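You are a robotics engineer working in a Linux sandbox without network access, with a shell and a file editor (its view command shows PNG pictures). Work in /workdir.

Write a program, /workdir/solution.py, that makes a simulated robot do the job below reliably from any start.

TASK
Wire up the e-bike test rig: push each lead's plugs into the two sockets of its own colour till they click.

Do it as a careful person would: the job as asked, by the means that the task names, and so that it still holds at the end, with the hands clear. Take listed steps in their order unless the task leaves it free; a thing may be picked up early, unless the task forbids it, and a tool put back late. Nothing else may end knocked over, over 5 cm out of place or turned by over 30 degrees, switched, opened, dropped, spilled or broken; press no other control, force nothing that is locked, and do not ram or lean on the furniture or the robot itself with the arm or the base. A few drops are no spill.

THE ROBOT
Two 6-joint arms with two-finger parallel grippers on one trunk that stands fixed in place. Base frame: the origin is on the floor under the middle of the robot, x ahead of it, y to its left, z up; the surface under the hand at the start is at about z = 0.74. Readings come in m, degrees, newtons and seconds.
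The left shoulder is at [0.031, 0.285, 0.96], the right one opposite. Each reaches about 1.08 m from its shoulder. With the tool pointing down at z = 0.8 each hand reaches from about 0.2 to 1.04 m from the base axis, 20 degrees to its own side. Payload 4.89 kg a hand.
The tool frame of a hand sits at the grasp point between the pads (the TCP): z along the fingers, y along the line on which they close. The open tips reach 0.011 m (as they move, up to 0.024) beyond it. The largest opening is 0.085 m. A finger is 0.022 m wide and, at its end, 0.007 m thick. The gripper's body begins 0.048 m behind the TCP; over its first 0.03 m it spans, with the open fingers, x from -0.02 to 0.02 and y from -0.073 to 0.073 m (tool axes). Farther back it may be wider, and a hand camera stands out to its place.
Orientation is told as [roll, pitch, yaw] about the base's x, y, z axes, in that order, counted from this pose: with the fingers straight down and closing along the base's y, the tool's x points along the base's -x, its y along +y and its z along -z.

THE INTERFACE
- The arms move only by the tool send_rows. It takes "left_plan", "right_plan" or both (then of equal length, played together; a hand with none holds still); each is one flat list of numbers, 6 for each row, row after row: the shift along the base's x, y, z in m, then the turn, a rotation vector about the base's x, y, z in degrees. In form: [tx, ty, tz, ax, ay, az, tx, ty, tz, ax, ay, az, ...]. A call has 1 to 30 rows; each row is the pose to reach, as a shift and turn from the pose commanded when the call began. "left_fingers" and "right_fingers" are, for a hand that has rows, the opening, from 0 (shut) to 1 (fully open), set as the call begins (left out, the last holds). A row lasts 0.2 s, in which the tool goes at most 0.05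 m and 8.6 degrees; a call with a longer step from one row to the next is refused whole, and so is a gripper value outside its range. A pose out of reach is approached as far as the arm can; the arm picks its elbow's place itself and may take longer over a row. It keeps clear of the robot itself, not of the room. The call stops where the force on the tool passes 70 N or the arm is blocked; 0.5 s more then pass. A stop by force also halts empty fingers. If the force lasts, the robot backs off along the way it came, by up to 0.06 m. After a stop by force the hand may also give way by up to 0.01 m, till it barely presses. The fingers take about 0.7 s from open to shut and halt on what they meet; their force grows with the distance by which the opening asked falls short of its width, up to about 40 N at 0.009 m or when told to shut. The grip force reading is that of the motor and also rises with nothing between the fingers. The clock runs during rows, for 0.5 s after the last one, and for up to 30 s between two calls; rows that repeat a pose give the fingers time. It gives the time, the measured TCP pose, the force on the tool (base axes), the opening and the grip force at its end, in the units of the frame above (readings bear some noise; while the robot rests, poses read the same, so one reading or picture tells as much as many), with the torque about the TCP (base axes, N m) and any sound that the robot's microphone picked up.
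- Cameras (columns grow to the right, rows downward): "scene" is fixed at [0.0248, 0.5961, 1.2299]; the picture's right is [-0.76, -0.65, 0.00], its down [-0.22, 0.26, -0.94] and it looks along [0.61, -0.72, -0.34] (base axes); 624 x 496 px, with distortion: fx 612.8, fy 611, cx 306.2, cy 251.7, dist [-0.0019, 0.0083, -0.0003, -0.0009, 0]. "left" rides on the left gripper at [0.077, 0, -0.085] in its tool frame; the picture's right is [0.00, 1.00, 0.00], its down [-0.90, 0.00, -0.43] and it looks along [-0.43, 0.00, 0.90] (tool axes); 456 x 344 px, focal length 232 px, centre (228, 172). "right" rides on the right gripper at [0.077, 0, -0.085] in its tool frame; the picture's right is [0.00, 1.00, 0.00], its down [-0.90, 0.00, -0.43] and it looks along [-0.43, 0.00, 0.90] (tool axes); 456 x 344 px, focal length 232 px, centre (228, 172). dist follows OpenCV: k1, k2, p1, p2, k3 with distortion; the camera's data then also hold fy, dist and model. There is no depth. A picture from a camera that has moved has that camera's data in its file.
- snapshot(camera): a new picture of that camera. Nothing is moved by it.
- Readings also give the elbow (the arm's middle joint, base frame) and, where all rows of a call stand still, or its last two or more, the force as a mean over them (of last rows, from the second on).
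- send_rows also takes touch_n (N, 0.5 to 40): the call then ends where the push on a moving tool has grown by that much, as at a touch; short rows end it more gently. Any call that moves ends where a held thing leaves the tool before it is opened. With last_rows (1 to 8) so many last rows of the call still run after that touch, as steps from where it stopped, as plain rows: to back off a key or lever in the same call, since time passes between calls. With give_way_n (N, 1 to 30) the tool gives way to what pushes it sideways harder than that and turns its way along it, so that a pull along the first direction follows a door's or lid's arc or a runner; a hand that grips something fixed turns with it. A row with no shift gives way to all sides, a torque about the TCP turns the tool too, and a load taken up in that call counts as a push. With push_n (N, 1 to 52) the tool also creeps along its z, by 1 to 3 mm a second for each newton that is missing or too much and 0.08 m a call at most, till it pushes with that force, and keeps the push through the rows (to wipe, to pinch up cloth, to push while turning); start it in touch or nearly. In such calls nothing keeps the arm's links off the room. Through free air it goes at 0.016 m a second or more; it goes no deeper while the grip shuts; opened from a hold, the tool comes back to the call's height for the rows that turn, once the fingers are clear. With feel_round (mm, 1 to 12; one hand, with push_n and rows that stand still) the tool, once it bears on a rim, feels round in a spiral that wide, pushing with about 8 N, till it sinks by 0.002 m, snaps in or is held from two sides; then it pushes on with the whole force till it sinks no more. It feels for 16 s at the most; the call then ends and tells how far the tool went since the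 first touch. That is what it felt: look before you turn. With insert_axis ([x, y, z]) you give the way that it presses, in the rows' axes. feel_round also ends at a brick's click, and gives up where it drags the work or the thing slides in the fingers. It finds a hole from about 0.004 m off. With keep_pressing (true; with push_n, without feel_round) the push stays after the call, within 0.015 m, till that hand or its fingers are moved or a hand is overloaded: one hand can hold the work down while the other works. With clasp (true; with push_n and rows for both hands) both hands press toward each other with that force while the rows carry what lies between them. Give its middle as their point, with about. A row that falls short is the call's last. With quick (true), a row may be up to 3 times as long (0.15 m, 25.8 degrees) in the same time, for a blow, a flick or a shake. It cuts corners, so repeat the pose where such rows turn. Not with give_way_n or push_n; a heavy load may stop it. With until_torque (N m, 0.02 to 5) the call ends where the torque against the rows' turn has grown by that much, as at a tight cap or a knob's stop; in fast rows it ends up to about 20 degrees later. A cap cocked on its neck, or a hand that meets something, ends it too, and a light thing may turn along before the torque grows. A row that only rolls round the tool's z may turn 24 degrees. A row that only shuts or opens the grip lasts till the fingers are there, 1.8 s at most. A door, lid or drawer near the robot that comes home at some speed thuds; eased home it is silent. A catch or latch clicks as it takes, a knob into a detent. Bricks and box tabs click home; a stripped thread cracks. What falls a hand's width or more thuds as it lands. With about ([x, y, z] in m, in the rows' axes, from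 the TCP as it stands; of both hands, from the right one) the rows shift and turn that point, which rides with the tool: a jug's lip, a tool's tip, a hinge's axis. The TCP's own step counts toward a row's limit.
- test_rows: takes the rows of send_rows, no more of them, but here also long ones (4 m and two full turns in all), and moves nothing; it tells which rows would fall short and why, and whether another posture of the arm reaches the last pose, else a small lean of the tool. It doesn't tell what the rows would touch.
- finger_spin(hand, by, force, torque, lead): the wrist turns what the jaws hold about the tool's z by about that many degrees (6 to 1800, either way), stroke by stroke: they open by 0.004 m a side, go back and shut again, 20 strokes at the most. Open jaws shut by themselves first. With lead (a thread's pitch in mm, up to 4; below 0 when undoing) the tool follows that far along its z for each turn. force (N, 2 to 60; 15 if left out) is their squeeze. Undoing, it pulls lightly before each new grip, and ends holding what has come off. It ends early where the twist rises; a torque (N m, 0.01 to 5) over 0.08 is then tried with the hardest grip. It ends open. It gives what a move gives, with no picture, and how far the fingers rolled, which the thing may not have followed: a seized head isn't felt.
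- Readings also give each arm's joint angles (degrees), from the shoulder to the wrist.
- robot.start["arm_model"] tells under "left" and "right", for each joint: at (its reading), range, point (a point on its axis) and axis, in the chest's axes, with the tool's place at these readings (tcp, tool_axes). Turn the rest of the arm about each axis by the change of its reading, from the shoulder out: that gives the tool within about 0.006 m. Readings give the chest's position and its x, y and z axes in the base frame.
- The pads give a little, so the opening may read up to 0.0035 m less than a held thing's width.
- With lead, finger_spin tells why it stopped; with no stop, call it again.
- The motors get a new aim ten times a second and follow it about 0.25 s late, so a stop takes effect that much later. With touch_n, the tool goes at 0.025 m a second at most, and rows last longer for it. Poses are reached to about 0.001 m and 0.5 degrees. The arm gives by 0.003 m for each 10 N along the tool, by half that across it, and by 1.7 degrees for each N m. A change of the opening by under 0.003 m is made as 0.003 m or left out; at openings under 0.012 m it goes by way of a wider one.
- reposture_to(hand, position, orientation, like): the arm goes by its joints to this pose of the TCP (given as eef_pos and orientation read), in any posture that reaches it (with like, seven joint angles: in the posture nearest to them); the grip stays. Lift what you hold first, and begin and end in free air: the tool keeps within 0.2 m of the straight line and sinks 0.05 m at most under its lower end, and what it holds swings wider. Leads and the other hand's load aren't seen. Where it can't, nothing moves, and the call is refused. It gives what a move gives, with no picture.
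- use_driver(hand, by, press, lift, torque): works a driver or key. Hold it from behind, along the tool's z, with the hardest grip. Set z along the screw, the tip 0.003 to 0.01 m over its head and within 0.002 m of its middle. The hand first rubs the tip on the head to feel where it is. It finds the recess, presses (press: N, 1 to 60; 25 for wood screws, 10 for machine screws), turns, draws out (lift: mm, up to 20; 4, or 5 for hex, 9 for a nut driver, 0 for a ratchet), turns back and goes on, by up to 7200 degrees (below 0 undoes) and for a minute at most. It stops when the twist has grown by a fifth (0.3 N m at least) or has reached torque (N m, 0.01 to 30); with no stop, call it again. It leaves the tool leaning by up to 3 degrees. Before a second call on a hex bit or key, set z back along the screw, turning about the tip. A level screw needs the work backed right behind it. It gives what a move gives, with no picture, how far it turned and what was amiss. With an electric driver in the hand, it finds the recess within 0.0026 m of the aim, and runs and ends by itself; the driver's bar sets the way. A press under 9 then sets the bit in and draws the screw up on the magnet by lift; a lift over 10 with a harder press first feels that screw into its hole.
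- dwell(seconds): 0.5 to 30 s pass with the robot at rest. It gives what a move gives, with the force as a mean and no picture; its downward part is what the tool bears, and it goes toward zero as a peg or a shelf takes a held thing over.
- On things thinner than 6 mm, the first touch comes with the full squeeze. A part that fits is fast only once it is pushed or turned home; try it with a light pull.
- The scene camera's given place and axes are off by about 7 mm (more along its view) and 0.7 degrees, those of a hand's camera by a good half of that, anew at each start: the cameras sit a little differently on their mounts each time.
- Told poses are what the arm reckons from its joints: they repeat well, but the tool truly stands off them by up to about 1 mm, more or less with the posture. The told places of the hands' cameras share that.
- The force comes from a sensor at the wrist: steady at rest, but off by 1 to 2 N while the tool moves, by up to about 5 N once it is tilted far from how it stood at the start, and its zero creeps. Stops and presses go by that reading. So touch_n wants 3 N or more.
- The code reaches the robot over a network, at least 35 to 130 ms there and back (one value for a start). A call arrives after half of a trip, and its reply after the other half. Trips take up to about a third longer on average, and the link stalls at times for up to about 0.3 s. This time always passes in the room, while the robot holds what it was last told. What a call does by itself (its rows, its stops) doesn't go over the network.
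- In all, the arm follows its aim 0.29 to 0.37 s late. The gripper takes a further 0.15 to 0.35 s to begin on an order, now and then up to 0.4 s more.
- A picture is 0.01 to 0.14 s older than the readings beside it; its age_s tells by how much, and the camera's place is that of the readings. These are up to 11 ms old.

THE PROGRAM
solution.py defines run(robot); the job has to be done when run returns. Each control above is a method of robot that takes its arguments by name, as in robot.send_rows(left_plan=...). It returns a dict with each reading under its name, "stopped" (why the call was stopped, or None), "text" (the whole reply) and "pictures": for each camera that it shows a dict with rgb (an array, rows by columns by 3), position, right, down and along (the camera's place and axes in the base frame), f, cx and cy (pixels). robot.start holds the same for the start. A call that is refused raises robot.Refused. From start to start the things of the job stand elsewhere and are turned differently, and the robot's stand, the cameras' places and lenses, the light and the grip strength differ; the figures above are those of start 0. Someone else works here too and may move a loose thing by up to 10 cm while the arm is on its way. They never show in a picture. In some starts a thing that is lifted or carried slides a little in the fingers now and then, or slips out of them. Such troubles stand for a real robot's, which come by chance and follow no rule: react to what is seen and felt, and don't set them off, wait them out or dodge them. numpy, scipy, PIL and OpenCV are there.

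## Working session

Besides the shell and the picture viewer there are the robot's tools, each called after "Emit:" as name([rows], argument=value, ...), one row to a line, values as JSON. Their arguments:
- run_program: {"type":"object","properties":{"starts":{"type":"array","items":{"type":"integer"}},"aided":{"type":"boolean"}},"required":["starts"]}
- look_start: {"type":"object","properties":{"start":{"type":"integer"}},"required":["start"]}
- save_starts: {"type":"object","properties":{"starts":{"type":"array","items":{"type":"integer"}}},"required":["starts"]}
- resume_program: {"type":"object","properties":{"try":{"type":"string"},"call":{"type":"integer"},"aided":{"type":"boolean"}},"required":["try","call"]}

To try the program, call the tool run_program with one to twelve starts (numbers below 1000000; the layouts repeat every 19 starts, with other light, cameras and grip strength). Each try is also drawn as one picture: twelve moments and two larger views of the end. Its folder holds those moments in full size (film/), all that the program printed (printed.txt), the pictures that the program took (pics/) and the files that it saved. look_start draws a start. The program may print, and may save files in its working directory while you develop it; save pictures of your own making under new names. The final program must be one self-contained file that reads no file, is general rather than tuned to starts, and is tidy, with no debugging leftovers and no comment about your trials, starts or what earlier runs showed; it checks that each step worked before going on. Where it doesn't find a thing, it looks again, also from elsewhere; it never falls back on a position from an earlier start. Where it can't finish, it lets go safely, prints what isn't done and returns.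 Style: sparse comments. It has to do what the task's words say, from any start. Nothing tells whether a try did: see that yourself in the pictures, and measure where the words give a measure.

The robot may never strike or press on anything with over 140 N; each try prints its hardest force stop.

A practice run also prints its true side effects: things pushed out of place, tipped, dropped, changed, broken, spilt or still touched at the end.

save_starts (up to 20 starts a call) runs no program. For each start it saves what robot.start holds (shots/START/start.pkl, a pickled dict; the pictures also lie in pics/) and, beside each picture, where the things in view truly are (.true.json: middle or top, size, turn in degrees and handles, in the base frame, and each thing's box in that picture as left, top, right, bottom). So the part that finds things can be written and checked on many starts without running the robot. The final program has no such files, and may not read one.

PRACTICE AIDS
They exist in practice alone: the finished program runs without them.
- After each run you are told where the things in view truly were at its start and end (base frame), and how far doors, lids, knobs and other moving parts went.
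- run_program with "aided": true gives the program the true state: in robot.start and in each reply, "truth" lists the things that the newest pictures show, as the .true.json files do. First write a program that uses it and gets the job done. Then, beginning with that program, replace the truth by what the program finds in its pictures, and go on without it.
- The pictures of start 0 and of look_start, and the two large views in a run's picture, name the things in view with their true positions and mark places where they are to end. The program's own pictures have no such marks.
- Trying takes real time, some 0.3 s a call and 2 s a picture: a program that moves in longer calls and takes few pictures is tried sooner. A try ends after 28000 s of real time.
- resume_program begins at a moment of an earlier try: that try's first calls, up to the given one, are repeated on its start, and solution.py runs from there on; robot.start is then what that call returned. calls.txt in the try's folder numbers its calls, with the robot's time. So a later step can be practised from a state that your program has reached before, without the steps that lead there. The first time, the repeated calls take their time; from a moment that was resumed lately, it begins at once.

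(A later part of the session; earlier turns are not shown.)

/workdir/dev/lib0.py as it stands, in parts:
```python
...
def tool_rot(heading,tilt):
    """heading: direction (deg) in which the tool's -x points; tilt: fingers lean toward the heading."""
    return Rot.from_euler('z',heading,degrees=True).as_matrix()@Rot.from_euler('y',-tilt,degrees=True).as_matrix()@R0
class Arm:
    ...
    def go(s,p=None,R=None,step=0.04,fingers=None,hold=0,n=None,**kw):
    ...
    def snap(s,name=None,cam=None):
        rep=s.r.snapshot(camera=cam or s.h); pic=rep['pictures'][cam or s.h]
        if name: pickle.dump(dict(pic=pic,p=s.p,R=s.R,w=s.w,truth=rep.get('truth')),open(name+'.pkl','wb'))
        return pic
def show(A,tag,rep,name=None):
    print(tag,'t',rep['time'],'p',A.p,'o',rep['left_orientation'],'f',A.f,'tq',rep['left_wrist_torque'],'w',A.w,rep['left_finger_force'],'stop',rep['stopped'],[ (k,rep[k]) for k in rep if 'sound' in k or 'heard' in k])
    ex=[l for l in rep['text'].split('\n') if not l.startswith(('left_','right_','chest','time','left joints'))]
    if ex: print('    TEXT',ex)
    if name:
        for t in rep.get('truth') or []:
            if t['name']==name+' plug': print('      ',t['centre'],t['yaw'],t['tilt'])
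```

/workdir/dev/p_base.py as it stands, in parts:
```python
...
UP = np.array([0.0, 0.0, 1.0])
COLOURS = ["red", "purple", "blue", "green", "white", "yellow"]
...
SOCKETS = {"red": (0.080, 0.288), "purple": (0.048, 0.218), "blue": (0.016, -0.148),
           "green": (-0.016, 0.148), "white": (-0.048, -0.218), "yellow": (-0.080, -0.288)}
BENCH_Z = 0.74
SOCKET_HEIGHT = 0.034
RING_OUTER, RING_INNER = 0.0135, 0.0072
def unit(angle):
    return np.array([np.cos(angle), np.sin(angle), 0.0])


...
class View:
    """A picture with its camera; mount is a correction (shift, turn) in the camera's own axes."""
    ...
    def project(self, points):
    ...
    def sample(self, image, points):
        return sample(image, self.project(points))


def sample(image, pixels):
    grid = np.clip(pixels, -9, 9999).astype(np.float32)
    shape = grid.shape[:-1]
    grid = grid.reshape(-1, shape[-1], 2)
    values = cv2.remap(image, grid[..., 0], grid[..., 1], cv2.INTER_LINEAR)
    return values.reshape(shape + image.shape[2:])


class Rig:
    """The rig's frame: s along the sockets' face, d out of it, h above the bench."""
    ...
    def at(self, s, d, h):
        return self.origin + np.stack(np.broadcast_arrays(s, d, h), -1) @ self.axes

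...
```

View /workdir/view/a.png

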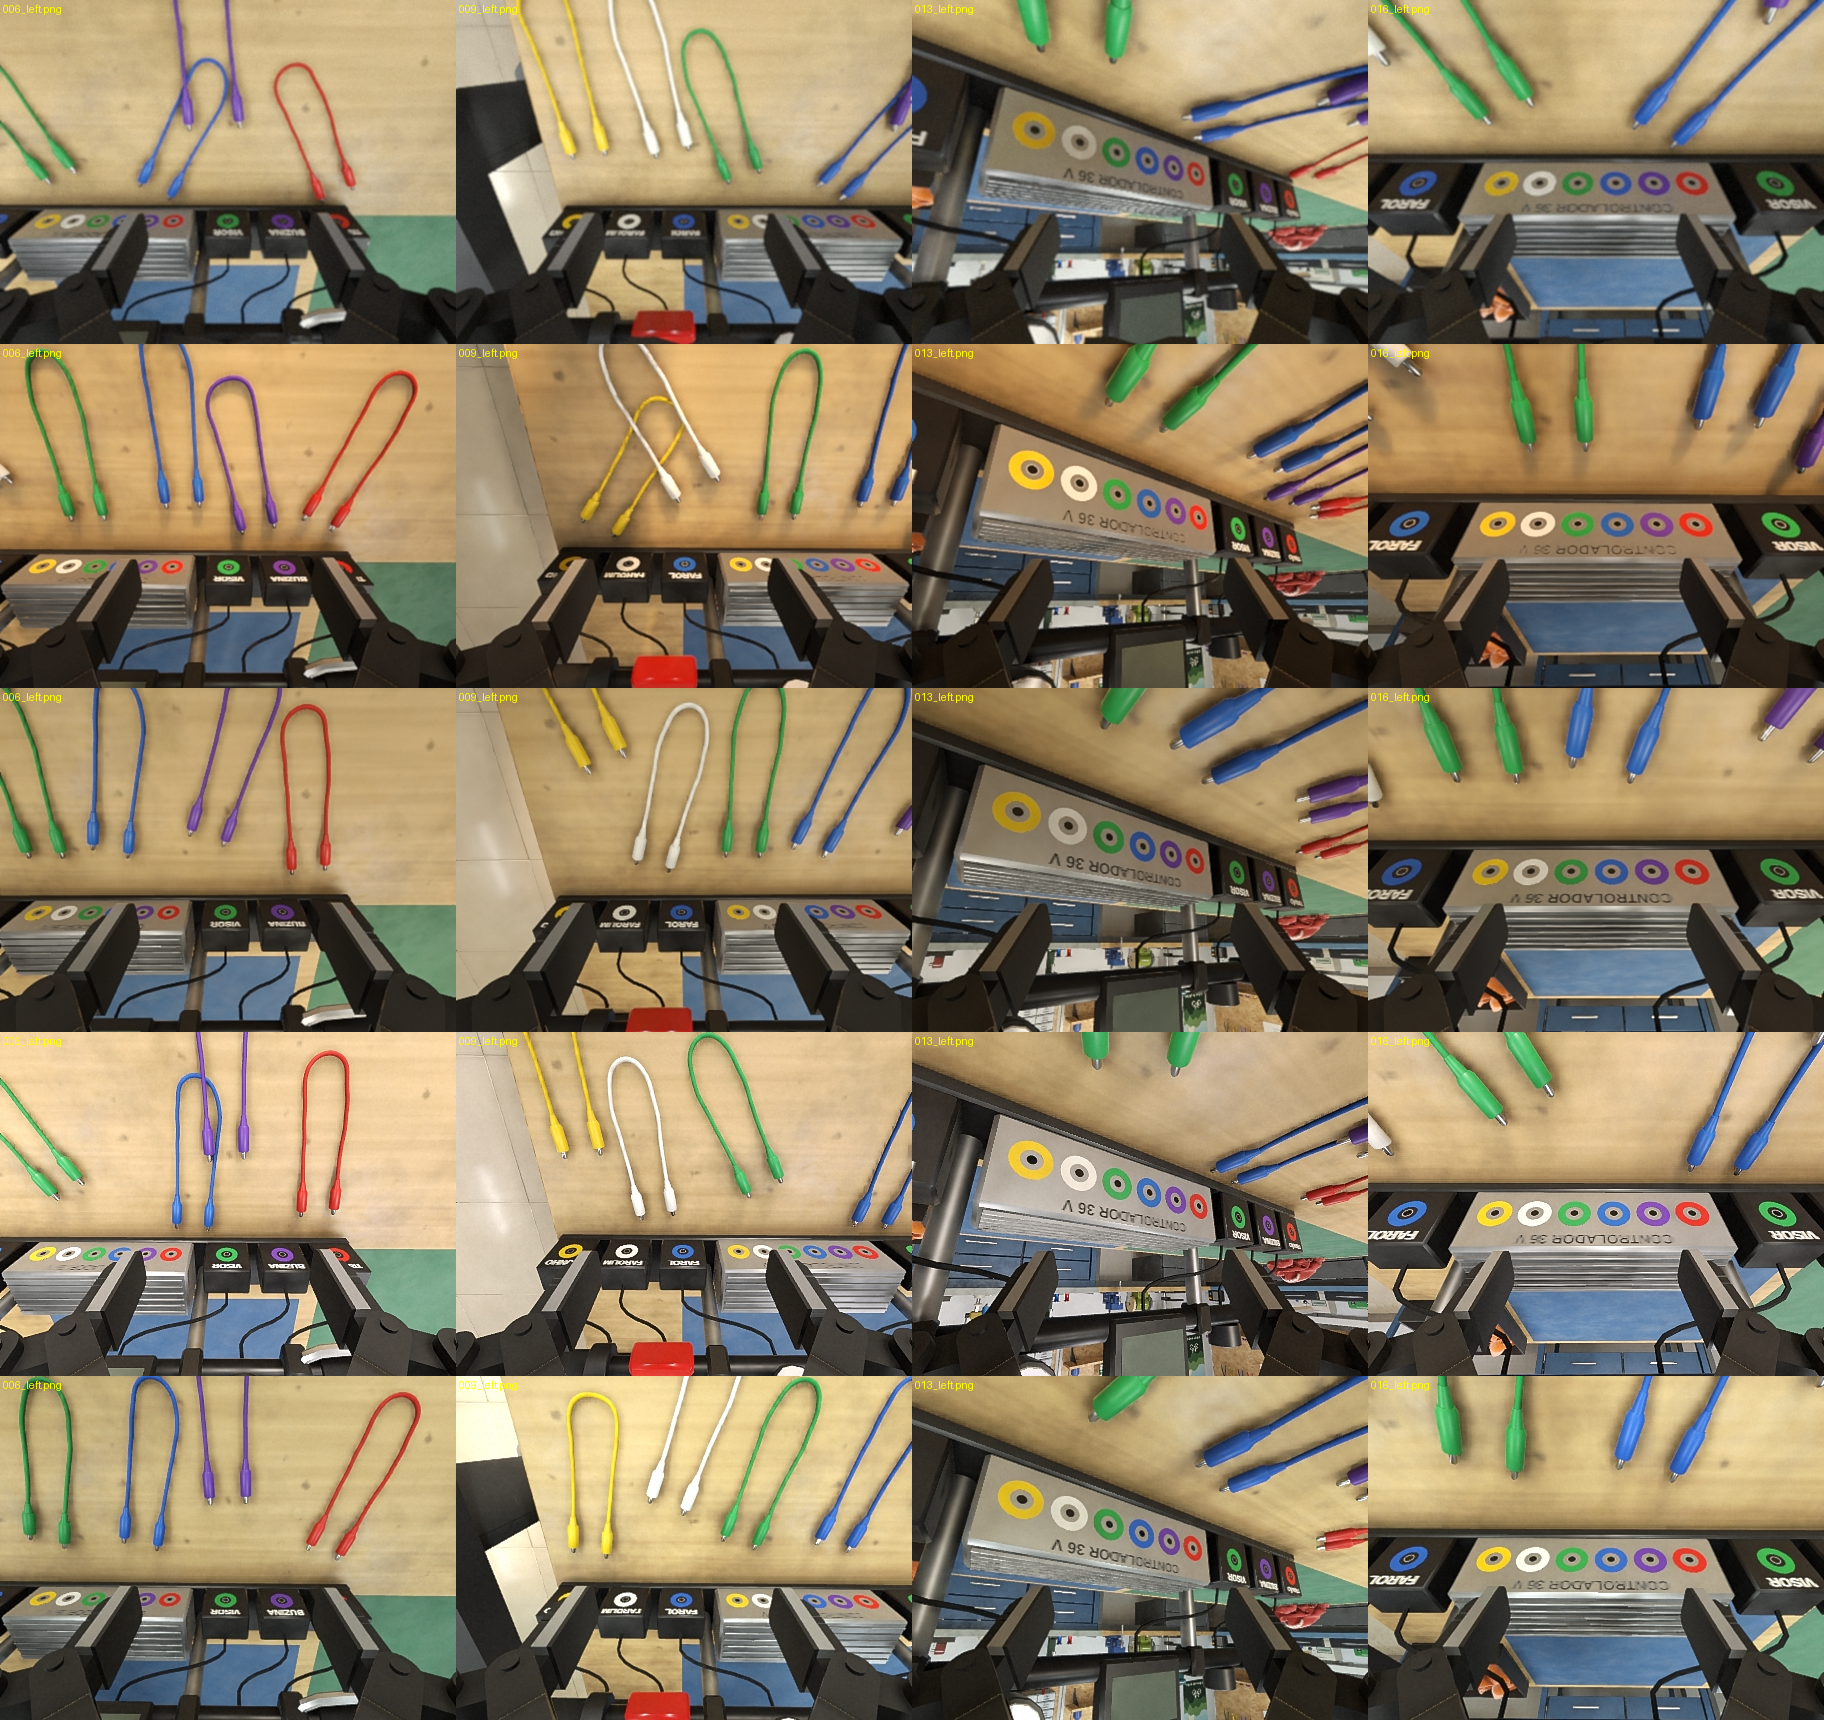

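```bash
cd /workdir/dev && cat > p_ring.py <<'EOF'


def peak(scores):
    """Column and row of a map's highest point, to a fraction of a cell."""
    row, column = np.unravel_index(scores[1:-1, 1:-1].argmax(), np.subtract(scores.shape, 2))
    patch = scores[row:row + 3, column:column + 3]
    fine = [np.clip((a - c) / min(2 * (a - 2 * b + c), -1e-9), -1, 1) for a, b, c in (patch[1], patch[:, 1])]
    return column + 1 + fine[0], row + 1 + fine[1]


def find_ring(view, rig, s, reach):
    """The pixel of the middle of the ring near s, or None where no whole ring shows."""
    cell, half = 0.0004, 42
    span = half + int(reach / cell)
    ticks = np.arange(-span, span + 1) * cell
    pixels = view.project(rig.at(s + ticks[None], 0, SOCKET_HEIGHT + ticks[:, None]))
    height, width = view.rgb.shape[:2]
    if not np.all((pixels[span, span] > 12) & (pixels[span, span] < (width - 12, height - 12))):
        return None
    patch = sample(view.rgb.astype(np.float32), pixels)
    radius = np.hypot(*np.mgrid[-half:half + 1, -half:half + 1]) * cell
    edges = sum(sign * (radius - r) / 0.001 * np.exp(-0.5 * ((radius - r) / 0.001) ** 2) / radius.clip(0.001)
                for sign, r in ((1, RING_INNER), (-1, RING_OUTER)))
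    edges = (edges - edges.mean()).astype(np.float32)
    scores = np.sqrt(sum(cv2.matchTemplate(patch[..., k], edges, cv2.TM_CCORR) ** 2 for k in range(3)))
    offset = (np.array(peak(scores)) - (span - half)) * cell
    middle = rig.at(s + offset[0], 0, SOCKET_HEIGHT + offset[1])
    angles = np.arange(16) * np.pi / 8
    spokes = np.outer(np.cos(angles), rig.axes[0]) + np.outer(np.sin(angles), UP)
    on, off = (view.sample(view.rgb, middle + r * spokes).astype(float) for r in (0.011, 0.0158))
    contrast = np.median(on - off, axis=0)
    share = (on - off) @ contrast / max(contrast @ contrast, 1.0)
    if np.linalg.norm(contrast) < 12 or share.min() < 0.4 or share.max() > 2.0:
        return None
    return view.project(middle)


def calibrate(pictures, rig):
    """Rig pose, socket places and the hand camera's mounting error that best explain the rings seen."""
    nominal = np.array([s for colour in COLOURS for s in SOCKETS[colour]])
    state = np.r_[rig.origin, rig.yaw, np.zeros(6 + len(nominal))]
    spread = np.r_[[0.003] * 3, [0.006] * 3, [0.001] * len(nominal)]

    def unpack(x):
        return Rig(x[0], x[1], x[3], x[2]), x[4:10], nominal + x[10:]

    def misfit(x):
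        rig, mount, places = unpack(x)
        rings = rig.at(places, 0, SOCKET_HEIGHT)
        expected = np.array([View(picture, mount).project(rings) for picture in pictures])
        return np.r_[(expected - seen)[found].ravel(), 0.5 * x[4:] / spread]

    for reach in (0.013, 0.006, 0.003):
        rig, mount, places = unpack(state)
        seen = np.full((len(pictures), len(places), 2), np.nan)
        for i, picture in enumerate(pictures):
            view = View(picture, mount)
            for j, s in enumerate(places):
                pixel = find_ring(view, rig, s, reach)
                if pixel is not None:
                    seen[i, j] = pixel
        found = np.isfinite(seen[..., 0])
        if found.sum() < 12:
            return None
        fit = least_squares(misfit, state, loss="soft_l1", f_scale=0.7, x_scale=0.003)
        state = fit.x
    calibrate.dbg=(found,fit.fun[:2*found.sum()].reshape(-1,2))
    return unpack(state)
EOF
cat > t_cal.py <<'EOF'
exec(open('p_base.py').read()+open('p_ring.py').read())
import pickle,time
np.set_printoptions(suppress=True,linewidth=200)
for st in (0,4,6,9,12,16):
    D=f'../runs/005_start{st}/'
    o,yaw=pickle.load(open(D+'rig.pkl','rb'))
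    for names in (['c1','c2','c3','c4','c5'],['c0','t0','t1','c1','c2','c3','c4','c5','c6']):
        pics=[pickle.load(open(D+n+'.pkl','rb'))['pic'] for n in names]
        t=time.time(); rig,mount,pl=calibrate(pics,Rig(o[0],o[1],yaw))
        f,r=calibrate.dbg
        print(st,rig.origin.round(4),round(np.degrees(rig.yaw),2),(mount[:3]*1000).round(1),np.degrees(mount[3:]).round(2),f.sum(1),r.std().round(2),(pl*1000).round(1),round(time.time()-t,1))
EOF
python3 t_cal.py
```

```text
0 [ 0.6296 -0.105   0.7459] 0.01 [-2.9  3.9 -4.6] [-0.15 -0.41 -0.01] [5 9 8 9 5] 0.14 [  80.   289.9   48.   219.9   15.9 -149.9  -16.   149.9  -47.9 -219.9  -80.  -290. ] 0.4
0 [ 0.6296 -0.1049  0.7459] -0.03 [-2.9  3.8 -4.7] [-0.15 -0.44  0.02] [12  6  6  5  9  8  9  5  8] 0.13 [  80.   289.9   48.   220.    16.  -150.   -16.   150.   -48.  -219.9  -80.  -290. ] 0.7
4 [ 0.5793 -0.0537  0.746 ] -0.15 [ 0.  -1.3 -2.1] [ 0.02 -0.09  0.01] [5 9 8 9 5] 0.19 [  80.   290.    48.   220.    16.  -150.1  -16.   150.1  -48.1 -219.7  -80.1 -289.5] 0.4
4 [ 0.5794 -0.0536  0.7466] -0.09 [-0.2 -0.9 -2.5] [-0.03 -0.02  0.01] [10  5  6  5  9  8  9  5  8] 0.19 [  80.   290.    48.   219.9   16.  -150.   -16.   150.   -48.  -219.8  -80.1 -289.6] 0.7
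6 [ 0.6954 -0.0164  0.7464] 45.0 [0.3 0.5 4.6] [0.26 0.39 0.32] [5 9 8 9 5] 0.11 [  80.   289.8   48.   219.8   16.  -149.9  -16.   150.   -48.  -219.9  -80.  -289.9] 0.4
6 [ 0.6953 -0.0163  0.7461] 44.99 [0.2 0.6 4.6] [0.4  0.4  0.32] [11  6  6  5  9  8  9  5  8] 0.17 [  80.   289.8   48.   220.    16.  -150.1  -16.   150.1  -48.  -219.9  -80.1 -290. ] 0.7
9 [ 0.7322 -0.0512  0.7466] 45.01 [ 0.3  0.5 11.1] [-0.05 -0.04 -0.03] [5 9 8 9 4] 0.12 [  80.   289.7   48.   219.9   16.1 -150.   -16.   150.   -48.  -219.8  -80.1 -289.9] 0.4
9 [ 0.7322 -0.0512  0.7467] 45.0 [ 0.3  0.6 11. ] [-0.06 -0.04 -0.  ] [12  6  5  5  9  8  9  4  8] 0.11 [  80.   289.7   48.   220.    16.  -150.1  -15.9  150.   -48.  -219.9  -80.1 -289.9] 0.8
12 [0.732  0.0189 0.7465] 45.01 [ 0.9 -1.8  0.7] [0.26 0.07 0.34] [5 9 8 9 5] 0.11 [  79.9  289.6   48.   219.7   16.  -149.9  -16.   149.9  -48.  -219.6  -80.  -289.7] 0.4
12 [0.7321 0.0189 0.7466] 45.0 [ 0.8 -2.   0.8] [0.2  0.09 0.35] [12  6  6  5  9  8  9  5  8] 0.1 [  79.9  289.6   48.   219.8   16.  -149.9  -16.   149.9  -48.  -219.7  -80.  -289.7] 0.7
16 [ 0.5796 -0.0532  0.7469] -0.02 [0.1 2.6 5.5] [ 0.1  -0.28 -0.43] [5 9 8 9 5] 0.13 [  80.   289.9   48.1  219.9   15.9 -150.   -16.   150.   -48.  -219.9  -80.  -289.9] 0.4
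16 [ 0.5796 -0.0532  0.7464] -0.01 [0.1 2.1 5.7] [ 0.08 -0.27 -0.43] [12  5  5  5  9  8  9  5  8] 0.11 [  80.   289.9   48.1  220.    15.9 -150.   -16.   150.1  -48.  -219.9  -80.  -289.9] 0.7
```

```bash
cd /workdir/dev && sed -i 's/0.288/0.290/g; s/0.218/0.220/g; s/0.148/0.150/g; s/SOCKET_HEIGHT = 0.034/SOCKET_HEIGHT = 0.040/' p_base.py && cat > e4.py <<'EOF'
def run(robot):
    np.set_printoptions(suppress=True,precision=4)
    A=Arm(robot)
    R=tool_rot(-91,15)
    A.go([0.65,0.0,0.82],R,fingers=0.35)
    z=R[:,2]
    grip=np.array([0.6113,-0.063+0.002,0.7463])
    tcp=grip-z*0.020
    A.go(tcp+[0,0,0.03]); A.snap('a')
    rep=A.go(tcp,step=0.01,hold=1); show(A,'down',rep,'green')
    rep=A.go(fingers=0,hold=4); show(A,'grip',rep,'green'); A.snap('c')
    off=A.p-grip
    rep=A.go(tcp+[0,0.02,0.04],step=0.02); 
    R2=tool_rot(-90,15)
    pre=np.array([0.7796,-0.105+0.027+0.004,0.780])+off
    pre[0]=0.7796
    rep=A.go(pre,R2,step=0.02,hold=1); show(A,'pre',rep,'green'); A.snap('e')
    for dx,dz in [(4,0),(3,0),(2.5,0),(2,0),(1.5,0),(1,0),(0,4),(0,3),(0,2),(0,1),(0,-4),(0,-3),(0,-2),(0,-1),(0,0)]:
        p=pre+[dx/1e3,0,dz/1e3]
        A.go(p,R2,hold=2); a=A.p-pre
        rep=A.go(p+[0,-0.014,0],step=0.002,touch_n=4)
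        print((dx,dz),(a*1e3).round(1),((A.p-pre)*1e3).round(1),A.f,rep['stopped'] is not None,[l for l in rep['text'].split('\n') if not l.startswith(('left_','right_','chest','time','left joints','stopped'))])
        if (dx,dz)==(0,0): break
        A.go(p,R2,step=0.005)
    A.snap('f')
    for k in range(16):
        rep=A.go(A.cp+[0,-0.0015,0],hold=1); show(A,'in%d'%k,rep)
        if abs(A.f[1])>35: break
    show(A,'end',rep,'green'); A.snap('g')
EOF
cat p_base.py lib0.py e4.py > ../solution.py
```

```text
(no output)
```

Emit:
run_program(starts=[0], aided=true)

```text
start 0: the program ran to its end; ended at 82 s after 70 calls; force stops 0; side effects: green lead a is still touched; picture: runs/006_start0/film.png
truly, at the start (base frame, m): red lead middle [0.914, 0.092, 0.743]; red plug middle [0.918, -0.005, 0.746], turned 169.0 degrees; red plug middle [0.876, 0.002, 0.746], turned 169.0 degrees; purple lead middle [0.818, 0.021, 0.743]; purple plug middle [0.854, -0.07, 0.746], turned -171.0 degrees; purple plug middle [0.812, -0.076, 0.746], turned -171.0 degrees; green lead middle [0.592, 0.032, 0.743]; green plug middle [0.611, -0.063, 0.746], turned 179.0 degrees; green plug middle [0.569, -0.062, 0.746], turned 179.0 degrees; blue lead middle [0.713, 0.044, 0.743]; blue plug middle [0.731, -0.052, 0.746], turned 178.0 degrees; blue plug middle [0.689, -0.051, 0.746], turned 178.0 degrees; white lead middle [0.475, 0.051, 0.743]; white plug middle [0.477, -0.046, 0.746], turned 169.0 degrees; white plug middle [0.436, -0.038, 0.746], turned 169.0 degrees; yellow lead middle [0.37, 0.059, 0.743]
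truly, at the end (base frame, m): red lead middle [0.914, 0.092, 0.743]; red plug middle [0.918, -0.005, 0.746], turned 169.0 degrees; red plug middle [0.876, 0.002, 0.746], turned 169.0 degrees; purple lead middle [0.818, 0.021, 0.743]; purple plug middle [0.854, -0.07, 0.746], turned -171.0 degrees; purple plug middle [0.812, -0.076, 0.746], turned -171.0 degrees; green lead middle [0.737, 0.015, 0.756]; green plug middle [0.78, -0.089, 0.78], turned 180.0 degrees; green plug middle [0.635, -0.045, 0.747], turned 135.0 degrees; blue lead middle [0.713, 0.044, 0.743]; blue plug middle [0.731, -0.052, 0.746], turned 178.0 degrees; blue plug middle [0.689, -0.051, 0.746], turned 178.0 degrees; white lead middle [0.475, 0.051, 0.743]; white plug middle [0.477, -0.046, 0.746], turned 169.0 degrees; white plug middle [0.436, -0.038, 0.746], turned 169.0 degrees; yellow lead middle [0.37, 0.059, 0.743]
True []
(0, -3) [ 0.9 -0.  -2.9] [ 0.5 -3.9 -2. ] [-0.3 -0.6  0.3] True []
(0, -2) [ 0.  -0.2 -3.2] [ 0.1 -3.7 -2.6] [-0.5  0.   0.2] True []
(0, -1) [ 0.   0.1 -1.4] [-0.1 -4.  -0.8] [ 0.1 -1.3  1.8] True []
(0, 0) [-0.1  1.  -0.9] [-0.2 -7.3 -0.6] [-0.1 -1.9 -0.4] True []
in0 t 67.2 p [ 0.7795 -0.0762  0.7988] o [0.0, -14.7, -90.4] f [-2.7  1.6  0.6] tq [-0.01, -0.02, -0.02] w 0.0124 39.9 stop None []
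in1 t 68.3 p [ 0.7795 -0.0764  0.7989] o [0.0, -14.6, -90.4] f [-2.9  4.8  1.2] tq [0.06, 0.01, -0.05] w 0.0124 39.8 stop None []
in2 t 69.4 p [ 0.7795 -0.077   0.7991] o [0.0, -14.5, -90.3] f [-2.8  6.3  1.3] tq [0.11, 0.01, -0.04] w 0.0124 39.8 stop None []
in3 t 70.5 p [ 0.7794 -0.0778  0.7992] o [0.1, -14.4, -90.3] f [-1.5  7.8  0.8] tq [0.17, -0.03, 0.01] w 0.0124 39.4 stop None []
in4 t 71.5 p [ 0.7798 -0.0795  0.7993] o [0.0, -14.4, -90.3] f [-2.9  7.4  0.6] tq [0.17, -0.04, -0.04] w 0.0124 39.7 stop None []
in5 t 72.6 p [ 0.7796 -0.0808  0.799 ] o [0.0, -14.4, -90.3] f [-3.7  7.6  0.6] tq [0.19, -0.08, -0.03] w 0.0124 39.9 stop None [('heard', 'snap')]
    TEXT ['heard: snap']
in6 t 73.7 p [ 0.7797 -0.0823  0.799 ] o [-0.1, -14.4, -90.3] f [-3.9  8.1  0.5] tq [0.21, -0.04, -0.03] w 0.0124 40.3 stop None []
in7 t 74.7 p [ 0.7797 -0.0824  0.799 ] o [-0.1, -14.3, -90.2] f [-4.9 11.5  1.3] tq [0.25, -0.01, -0.01] w 0.0124 40.1 stop None []
in8 t 75.8 p [ 0.7797 -0.0824  0.7991] o [-0.1, -14.1, -90.2] f [-5.6 15.1  1.3] tq [0.29, 0.01, -0.01] w 0.0124 39.7 stop None []
in9 t 76.9 p [ 0.7797 -0.0824  0.7991] o [-0.2, -14.1, -90.2] f [-6.2 19.1  2. ] tq [0.26, 0.01, -0.03] w 0.0124 40.0 stop None []
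in10 t 78.0 p [ 0.7797 -0.0825  0.7991] o [-0.2, -14.0, -90.1] f [-6.7 22.4  2.3] tq [0.3, 0.04, -0.05] w 0.0124 40.1 stop None []
in11 t 79.0 p [ 0.7798 -0.0825  0.7992] o [-0.3, -13.8, -90.1] f [-7.2 26.   2.5] tq [0.35, 0.06, -0.07] w 0.0124 39.5 stop None []
in12 t 80.1 p [ 0.7799 -0.0827  0.7992] o [-0.5, -13.5, -90.1] f [-9.5 31.3  3.9] tq [0.45, 0.11, -0.11] w 0.0124 39.9 stop None []
in13 t 81.2 p [ 0.7799 -0.0828  0.7992] o [-0.5, -13.3, -90.0] f [-10.5  34.9   3.8] tq [0.51, 0.13, -0.11] w 0.0124 39.4 stop None []
in14 t 82.2 p [ 0.7797 -0.0832  0.7991] o [-0.6, -13.1, -89.8] f [-11.7  37.6   3.8] tq [0.62, 0.12, -0.1] w 0.0124 39.4 stop None []
end t 82.2 p [ 0.7797 -0.0832  0.7991] o [-0.6, -13.1, -89.8] f [-11.7  37.6   3.8] tq [0.62, 0.12, -0.1] w 0.0124 39.4 stop None []
       [0.78, -0.089, 0.78] 180.0 90
       [0.635, -0.045, 0.747] 135.0 89
```

```bash
cd /workdir; head -32 runs/006_start0/printed.txt | cut -c1-200
```

```text
down t 5.9 p [ 0.6117 -0.0559  0.7656] o [-0.1, -15.0, -91.0] f [-0.8 -0.7  0.7] tq [0.12, -0.12, 0.05] w 0.0296 0.0 stop None []
       [0.611, -0.063, 0.746] 179.0 90
       [0.569, -0.062, 0.746] 179.0 90
grip t 8.2 p [ 0.6117 -0.0559  0.7656] o [-0.1, -15.0, -91.0] f [-0.3 -0.6  0.8] tq [0.12, -0.06, 0.04] w 0.0124 40.0 stop None []
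       [0.612, -0.063, 0.746] 179.0 90
       [0.569, -0.062, 0.746] 179.0 90
pre t 12.1 p [ 0.7792 -0.069   0.7993] o [0.2, -14.9, -90.1] f [-1.1 -0.6 -0.3] tq [0.05, -0.17, 0.04] w 0.0124 40.2 stop None []
       [0.78, -0.076, 0.78] -180.0 90
       [0.609, -0.049, 0.746] 130.0 90
(4, 0) [ 3.8 -0.5  0.4] [ 3.7 -3.7  0.2] [-0.2  0.6 -0.4] True []
(3, 0) [ 3.3 -0.2  0.2] [ 2.8 -3.6  0.1] [-0.9 -0.4 -0.4] True []
(2.5, 0) [ 3.6 -0.2  0.4] [ 2.7 -3.9 -0.1] [-0.9  0.2 -0.4] True []
(2, 0) [ 2.8 -0.1  0. ] [ 0.3 -5.8 -0.4] [-3.2 -2.1 -0.1] True []
(1.5, 0) [4.  2.1 0.6] [ 3.2 -3.8  0.5] [-0.9  0.  -0.8] True []
(1, 0) [ 1.9  0.4 -0.1] [ 0.  -4.7 -0.3] [-2.6 -1.2 -0.5] True []
(0, 4) [1.3 0.7 4.4] [ 1.6 -3.7  4.1] [-0.3  0.2 -0.9] True []
(0, 3) [-0.4  0.2  3.1] [-0.4 -3.8  2.1] [-0.5 -0.6 -0.6] True []
(0, 2) [0.1 0.3 2.7] [ 0.2 -4.   2.2] [-0.4 -0.1 -0.2] True []
(0, 1) [-0.2 -0.3  2.3] [-0.4 -4.1  0.4] [-0.3 -1.2 -2.5] True []
(0, -4) [ 0.1  0.4 -2.8] [-0.3 -3.7 -2.8] [-0.8 -0.2  0.4] True []
(0, -3) [ 0.9 -0.  -2.9] [ 0.5 -3.9 -2. ] [-0.3 -0.6  0.3] True []
(0, -2) [ 0.  -0.2 -3.2] [ 0.1 -3.7 -2.6] [-0.5  0.   0.2] True []
(0, -1) [ 0.   0.1 -1.4] [-0.1 -4.  -0.8] [ 0.1 -1.3  1.8] True []
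(0, 0) [-0.1  1.  -0.9] [-0.2 -7.3 -0.6] [-0.1 -1.9 -0.4] True []
in0 t 67.2 p [ 0.7795 -0.0762  0.7988] o [0.0, -14.7, -90.4] f [-2.7  1.6  0.6] tq [-0.01, -0.02, -0.02] w 0.0124 39.9 stop None []
in1 t 68.3 p [ 0.7795 -0.0764  0.7989] o [0.0, -14.6, -90.4] f [-2.9  4.8  1.2] tq [0.06, 0.01, -0.05] w 0.0124 39.8 stop None []
in2 t 69.4 p [ 0.7795 -0.077   0.7991] o [0.0, -14.5, -90.3] f [-2.8  6.3  1.3] tq [0.11, 0.01, -0.04] w 0.0124 39.8 stop None []
in3 t 70.5 p [ 0.7794 -0.0778  0.7992] o [0.1, -14.4, -90.3] f [-1.5  7.8  0.8] tq [0.17, -0.03, 0.01] w 0.0124 39.4 stop None []
in4 t 71.5 p [ 0.7798 -0.0795  0.7993] o [0.0, -14.4, -90.3] f [-2.9  7.4  0.6] tq [0.17, -0.04, -0.04] w 0.0124 39.7 stop None []
in5 t 72.6 p [ 0.7796 -0.0808  0.799 ] o [0.0, -14.4, -90.3] f [-3.7  7.6  0.6] tq [0.19, -0.08, -0.03] w 0.0124 39.9 stop None [('heard', 'snap')]
    TEXT ['heard: snap']
in6 t 73.7 p [ 0.7797 -0.0823  0.799 ] o [-0.1, -14.4, -90.3] f [-3.9  8.1  0.5] tq [0.21, -0.04, -0.03] w 0.0124 40.3 stop None []
```

```bash
cd /workdir/dev && cat > t_col.py <<'EOF'
exec(open('p_base.py').read()+open('p_ring.py').read())
import pickle,time,json,re
np.set_printoptions(suppress=True,linewidth=200,precision=2)
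cal={}
for st in (0,4,6,9,12,16):
    D=f'../runs/005_start{st}/'
    o,yaw=pickle.load(open(D+'rig.pkl','rb'))
    P={n:pickle.load(open(D+n+'.pkl','rb')) for n in ['c0','t0','t1','c1','c2','c3','c4','c5','c6']}
    rig,mount,pl=calibrate([p['pic'] for p in P.values()],Rig(o[0],o[1],yaw))
    cal[st]=(rig.origin,rig.yaw,mount)
    print(st,rig.origin*1000)
    for n in ('t0','t1'):
        v=View(P[n]['pic'],mount)
        s,d=np.meshgrid(np.linspace(-.3,.3,100),np.linspace(.03,.2,40)); px=v.project(rig.at(s,d,0)); ok=((px>0)&(px<(455,200))).all(-1)
        wood=np.median(sample(v.rgb,px)[ok],0); out=f'  {n} wood {wood}'
        done=set()
        for t in P[n]['truth']:
            if 'plug' in t['name'] and t['name'] not in done:
                c=np.array(t['centre']); p=v.project(c)
                if not ((p>10)&(p<(445,200))).all(): continue
                done.add(t['name'])
                pts=c+np.linspace(-.008,.012,6)[:,None,None]*unit(np.radians(t['yaw']+90))+np.linspace(-.004,.004,5)[None,:,None]*unit(np.radians(t['yaw']))
                col=np.median(v.sample(v.rgb,pts).reshape(-1,3),0); L=np.log((col+12)/(wood+12))
                out+=f" {t['name'][:3]} {np.array([L[0]-L[1],L[2]-L[1],L[1]])}"
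        print(out)
pickle.dump(cal,open('cal.pkl','wb'))
EOF
python3 t_col.py
```

```text
0 [ 629.56 -104.88  739.84]
  t0 wood [184. 168. 131.] red [ 0.83  0.21 -0.79] pur [ 0.21  0.99 -0.84] gre [-0.99 -0.28 -0.17] blu [-0.63  0.78 -0.42]
  t1 wood [188. 172. 131.] gre [-0.95 -0.23 -0.1 ] blu [-0.56  0.84 -0.55] whi [-0.12  0.25  0.21]
4 [579.45 -53.64 740.58]
  t0 wood [206. 183. 139.] red [ 0.78  0.14 -0.78] pur [ 0.19  0.87 -0.62] gre [-0.83 -0.24 -0.07] blu [-0.46  0.76 -0.49]
  t1 wood [208. 186. 141.] gre [-0.76 -0.22 -0.13] blu [-0.48  0.74 -0.61] whi [-0.11  0.23  0.3 ]
6 [695.36 -16.34 740.13]
  t0 wood [204. 163. 108.] red [ 0.99  0.22 -1.04] pur [ 0.2   1.02 -0.77] gre [-0.94 -0.22 -0.01] blu [-0.64  0.81 -0.34]
  t1 wood [199. 159. 103.] gre [-0.98 -0.23 -0.15] blu [-0.57  0.88 -0.77] whi [-0.18  0.31  0.39]
9 [732.24 -51.24 740.67]
  t0 wood [188. 160. 112.] red [ 0.83  0.07 -0.82] pur [ 0.22  0.95 -0.65] gre [-0.86 -0.22 -0.04] blu [-0.46  0.72 -0.29]
  t1 wood [188. 160. 110.] gre [-0.84 -0.28 -0.12] blu [-0.51  0.84 -0.64] whi [-0.12  0.26  0.23]
12 [732.08  18.87 740.53]
  t0 wood [235. 204. 158.] red [ 0.98  0.14 -1.06] pur [ 0.21  0.88 -0.65] gre [-0.85 -0.22  0.03] blu [-0.61  0.73 -0.49]
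  t1 wood [217. 189. 143.] gre [-0.88 -0.22 -0.06] blu [-0.62  0.81 -0.71] whi [-0.12  0.23  0.26]
16 [579.61 -53.2  740.37]
  t0 wood [196. 176. 128.] red [ 0.89  0.18 -0.84] pur [ 0.2   0.97 -0.64] gre [-1.   -0.27 -0.19] blu [-0.67  0.86 -0.48]
  t1 wood [225. 201. 144.] gre [-0.9  -0.23 -0.13] blu [-0.58  0.83 -0.51] whi [-0.11  0.31  0.23]
```

```bash
cd /workdir/dev && cat > t_prof.py <<'EOF'
exec(open('p_base.py').read())
import pickle
cal=pickle.load(open('cal.pkl','rb')); m=cal[0][2]
outs=[]
def strip(pic,c,yaw):
    v=View(pic,m); ax=unit(np.radians(yaw+90)); c=np.array(c); n=np.cross(ax,c-v.position); n/=np.linalg.norm(n)
    u,w=np.meshgrid(np.arange(-400,400)/1e4,np.arange(-100,100)/1e4)
    im=v.sample(v.rgb,c+u[...,None]*ax+w[...,None]*n)
    for k in range(0,800,50): cv2.line(im,(k,0),(k,10 if k%100 else 20),(255,255,255),1)
    outs.append(im)
L=lambda f: pickle.load(open('../runs/'+f+'.pkl','rb'))['pic']
strip(L('003_start0/v10'),[0.876,0.002,0.7463],169)
strip(L('003_start0/v1'),[0.876,0.002,0.7463],169)
strip(L('005_start0/t0'),[0.876,0.002,0.7463],169)
strip(L('006_start0/a'),[0.611,-0.063,0.7463],179)
a=np.vstack(outs); outs=[]
ims=[cv2.resize(L(f)['rgb'][130:290,188:268],None,fx=5,fy=5,interpolation=cv2.INTER_CUBIC) for f in ('006_start0/c','006_start0/e','006_start0/g')]
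cv2.imwrite('../view/a.png',np.hstack([a]+ims)[...,::-1])
EOF
python3 t_prof.py
```

```text
(no output)
```

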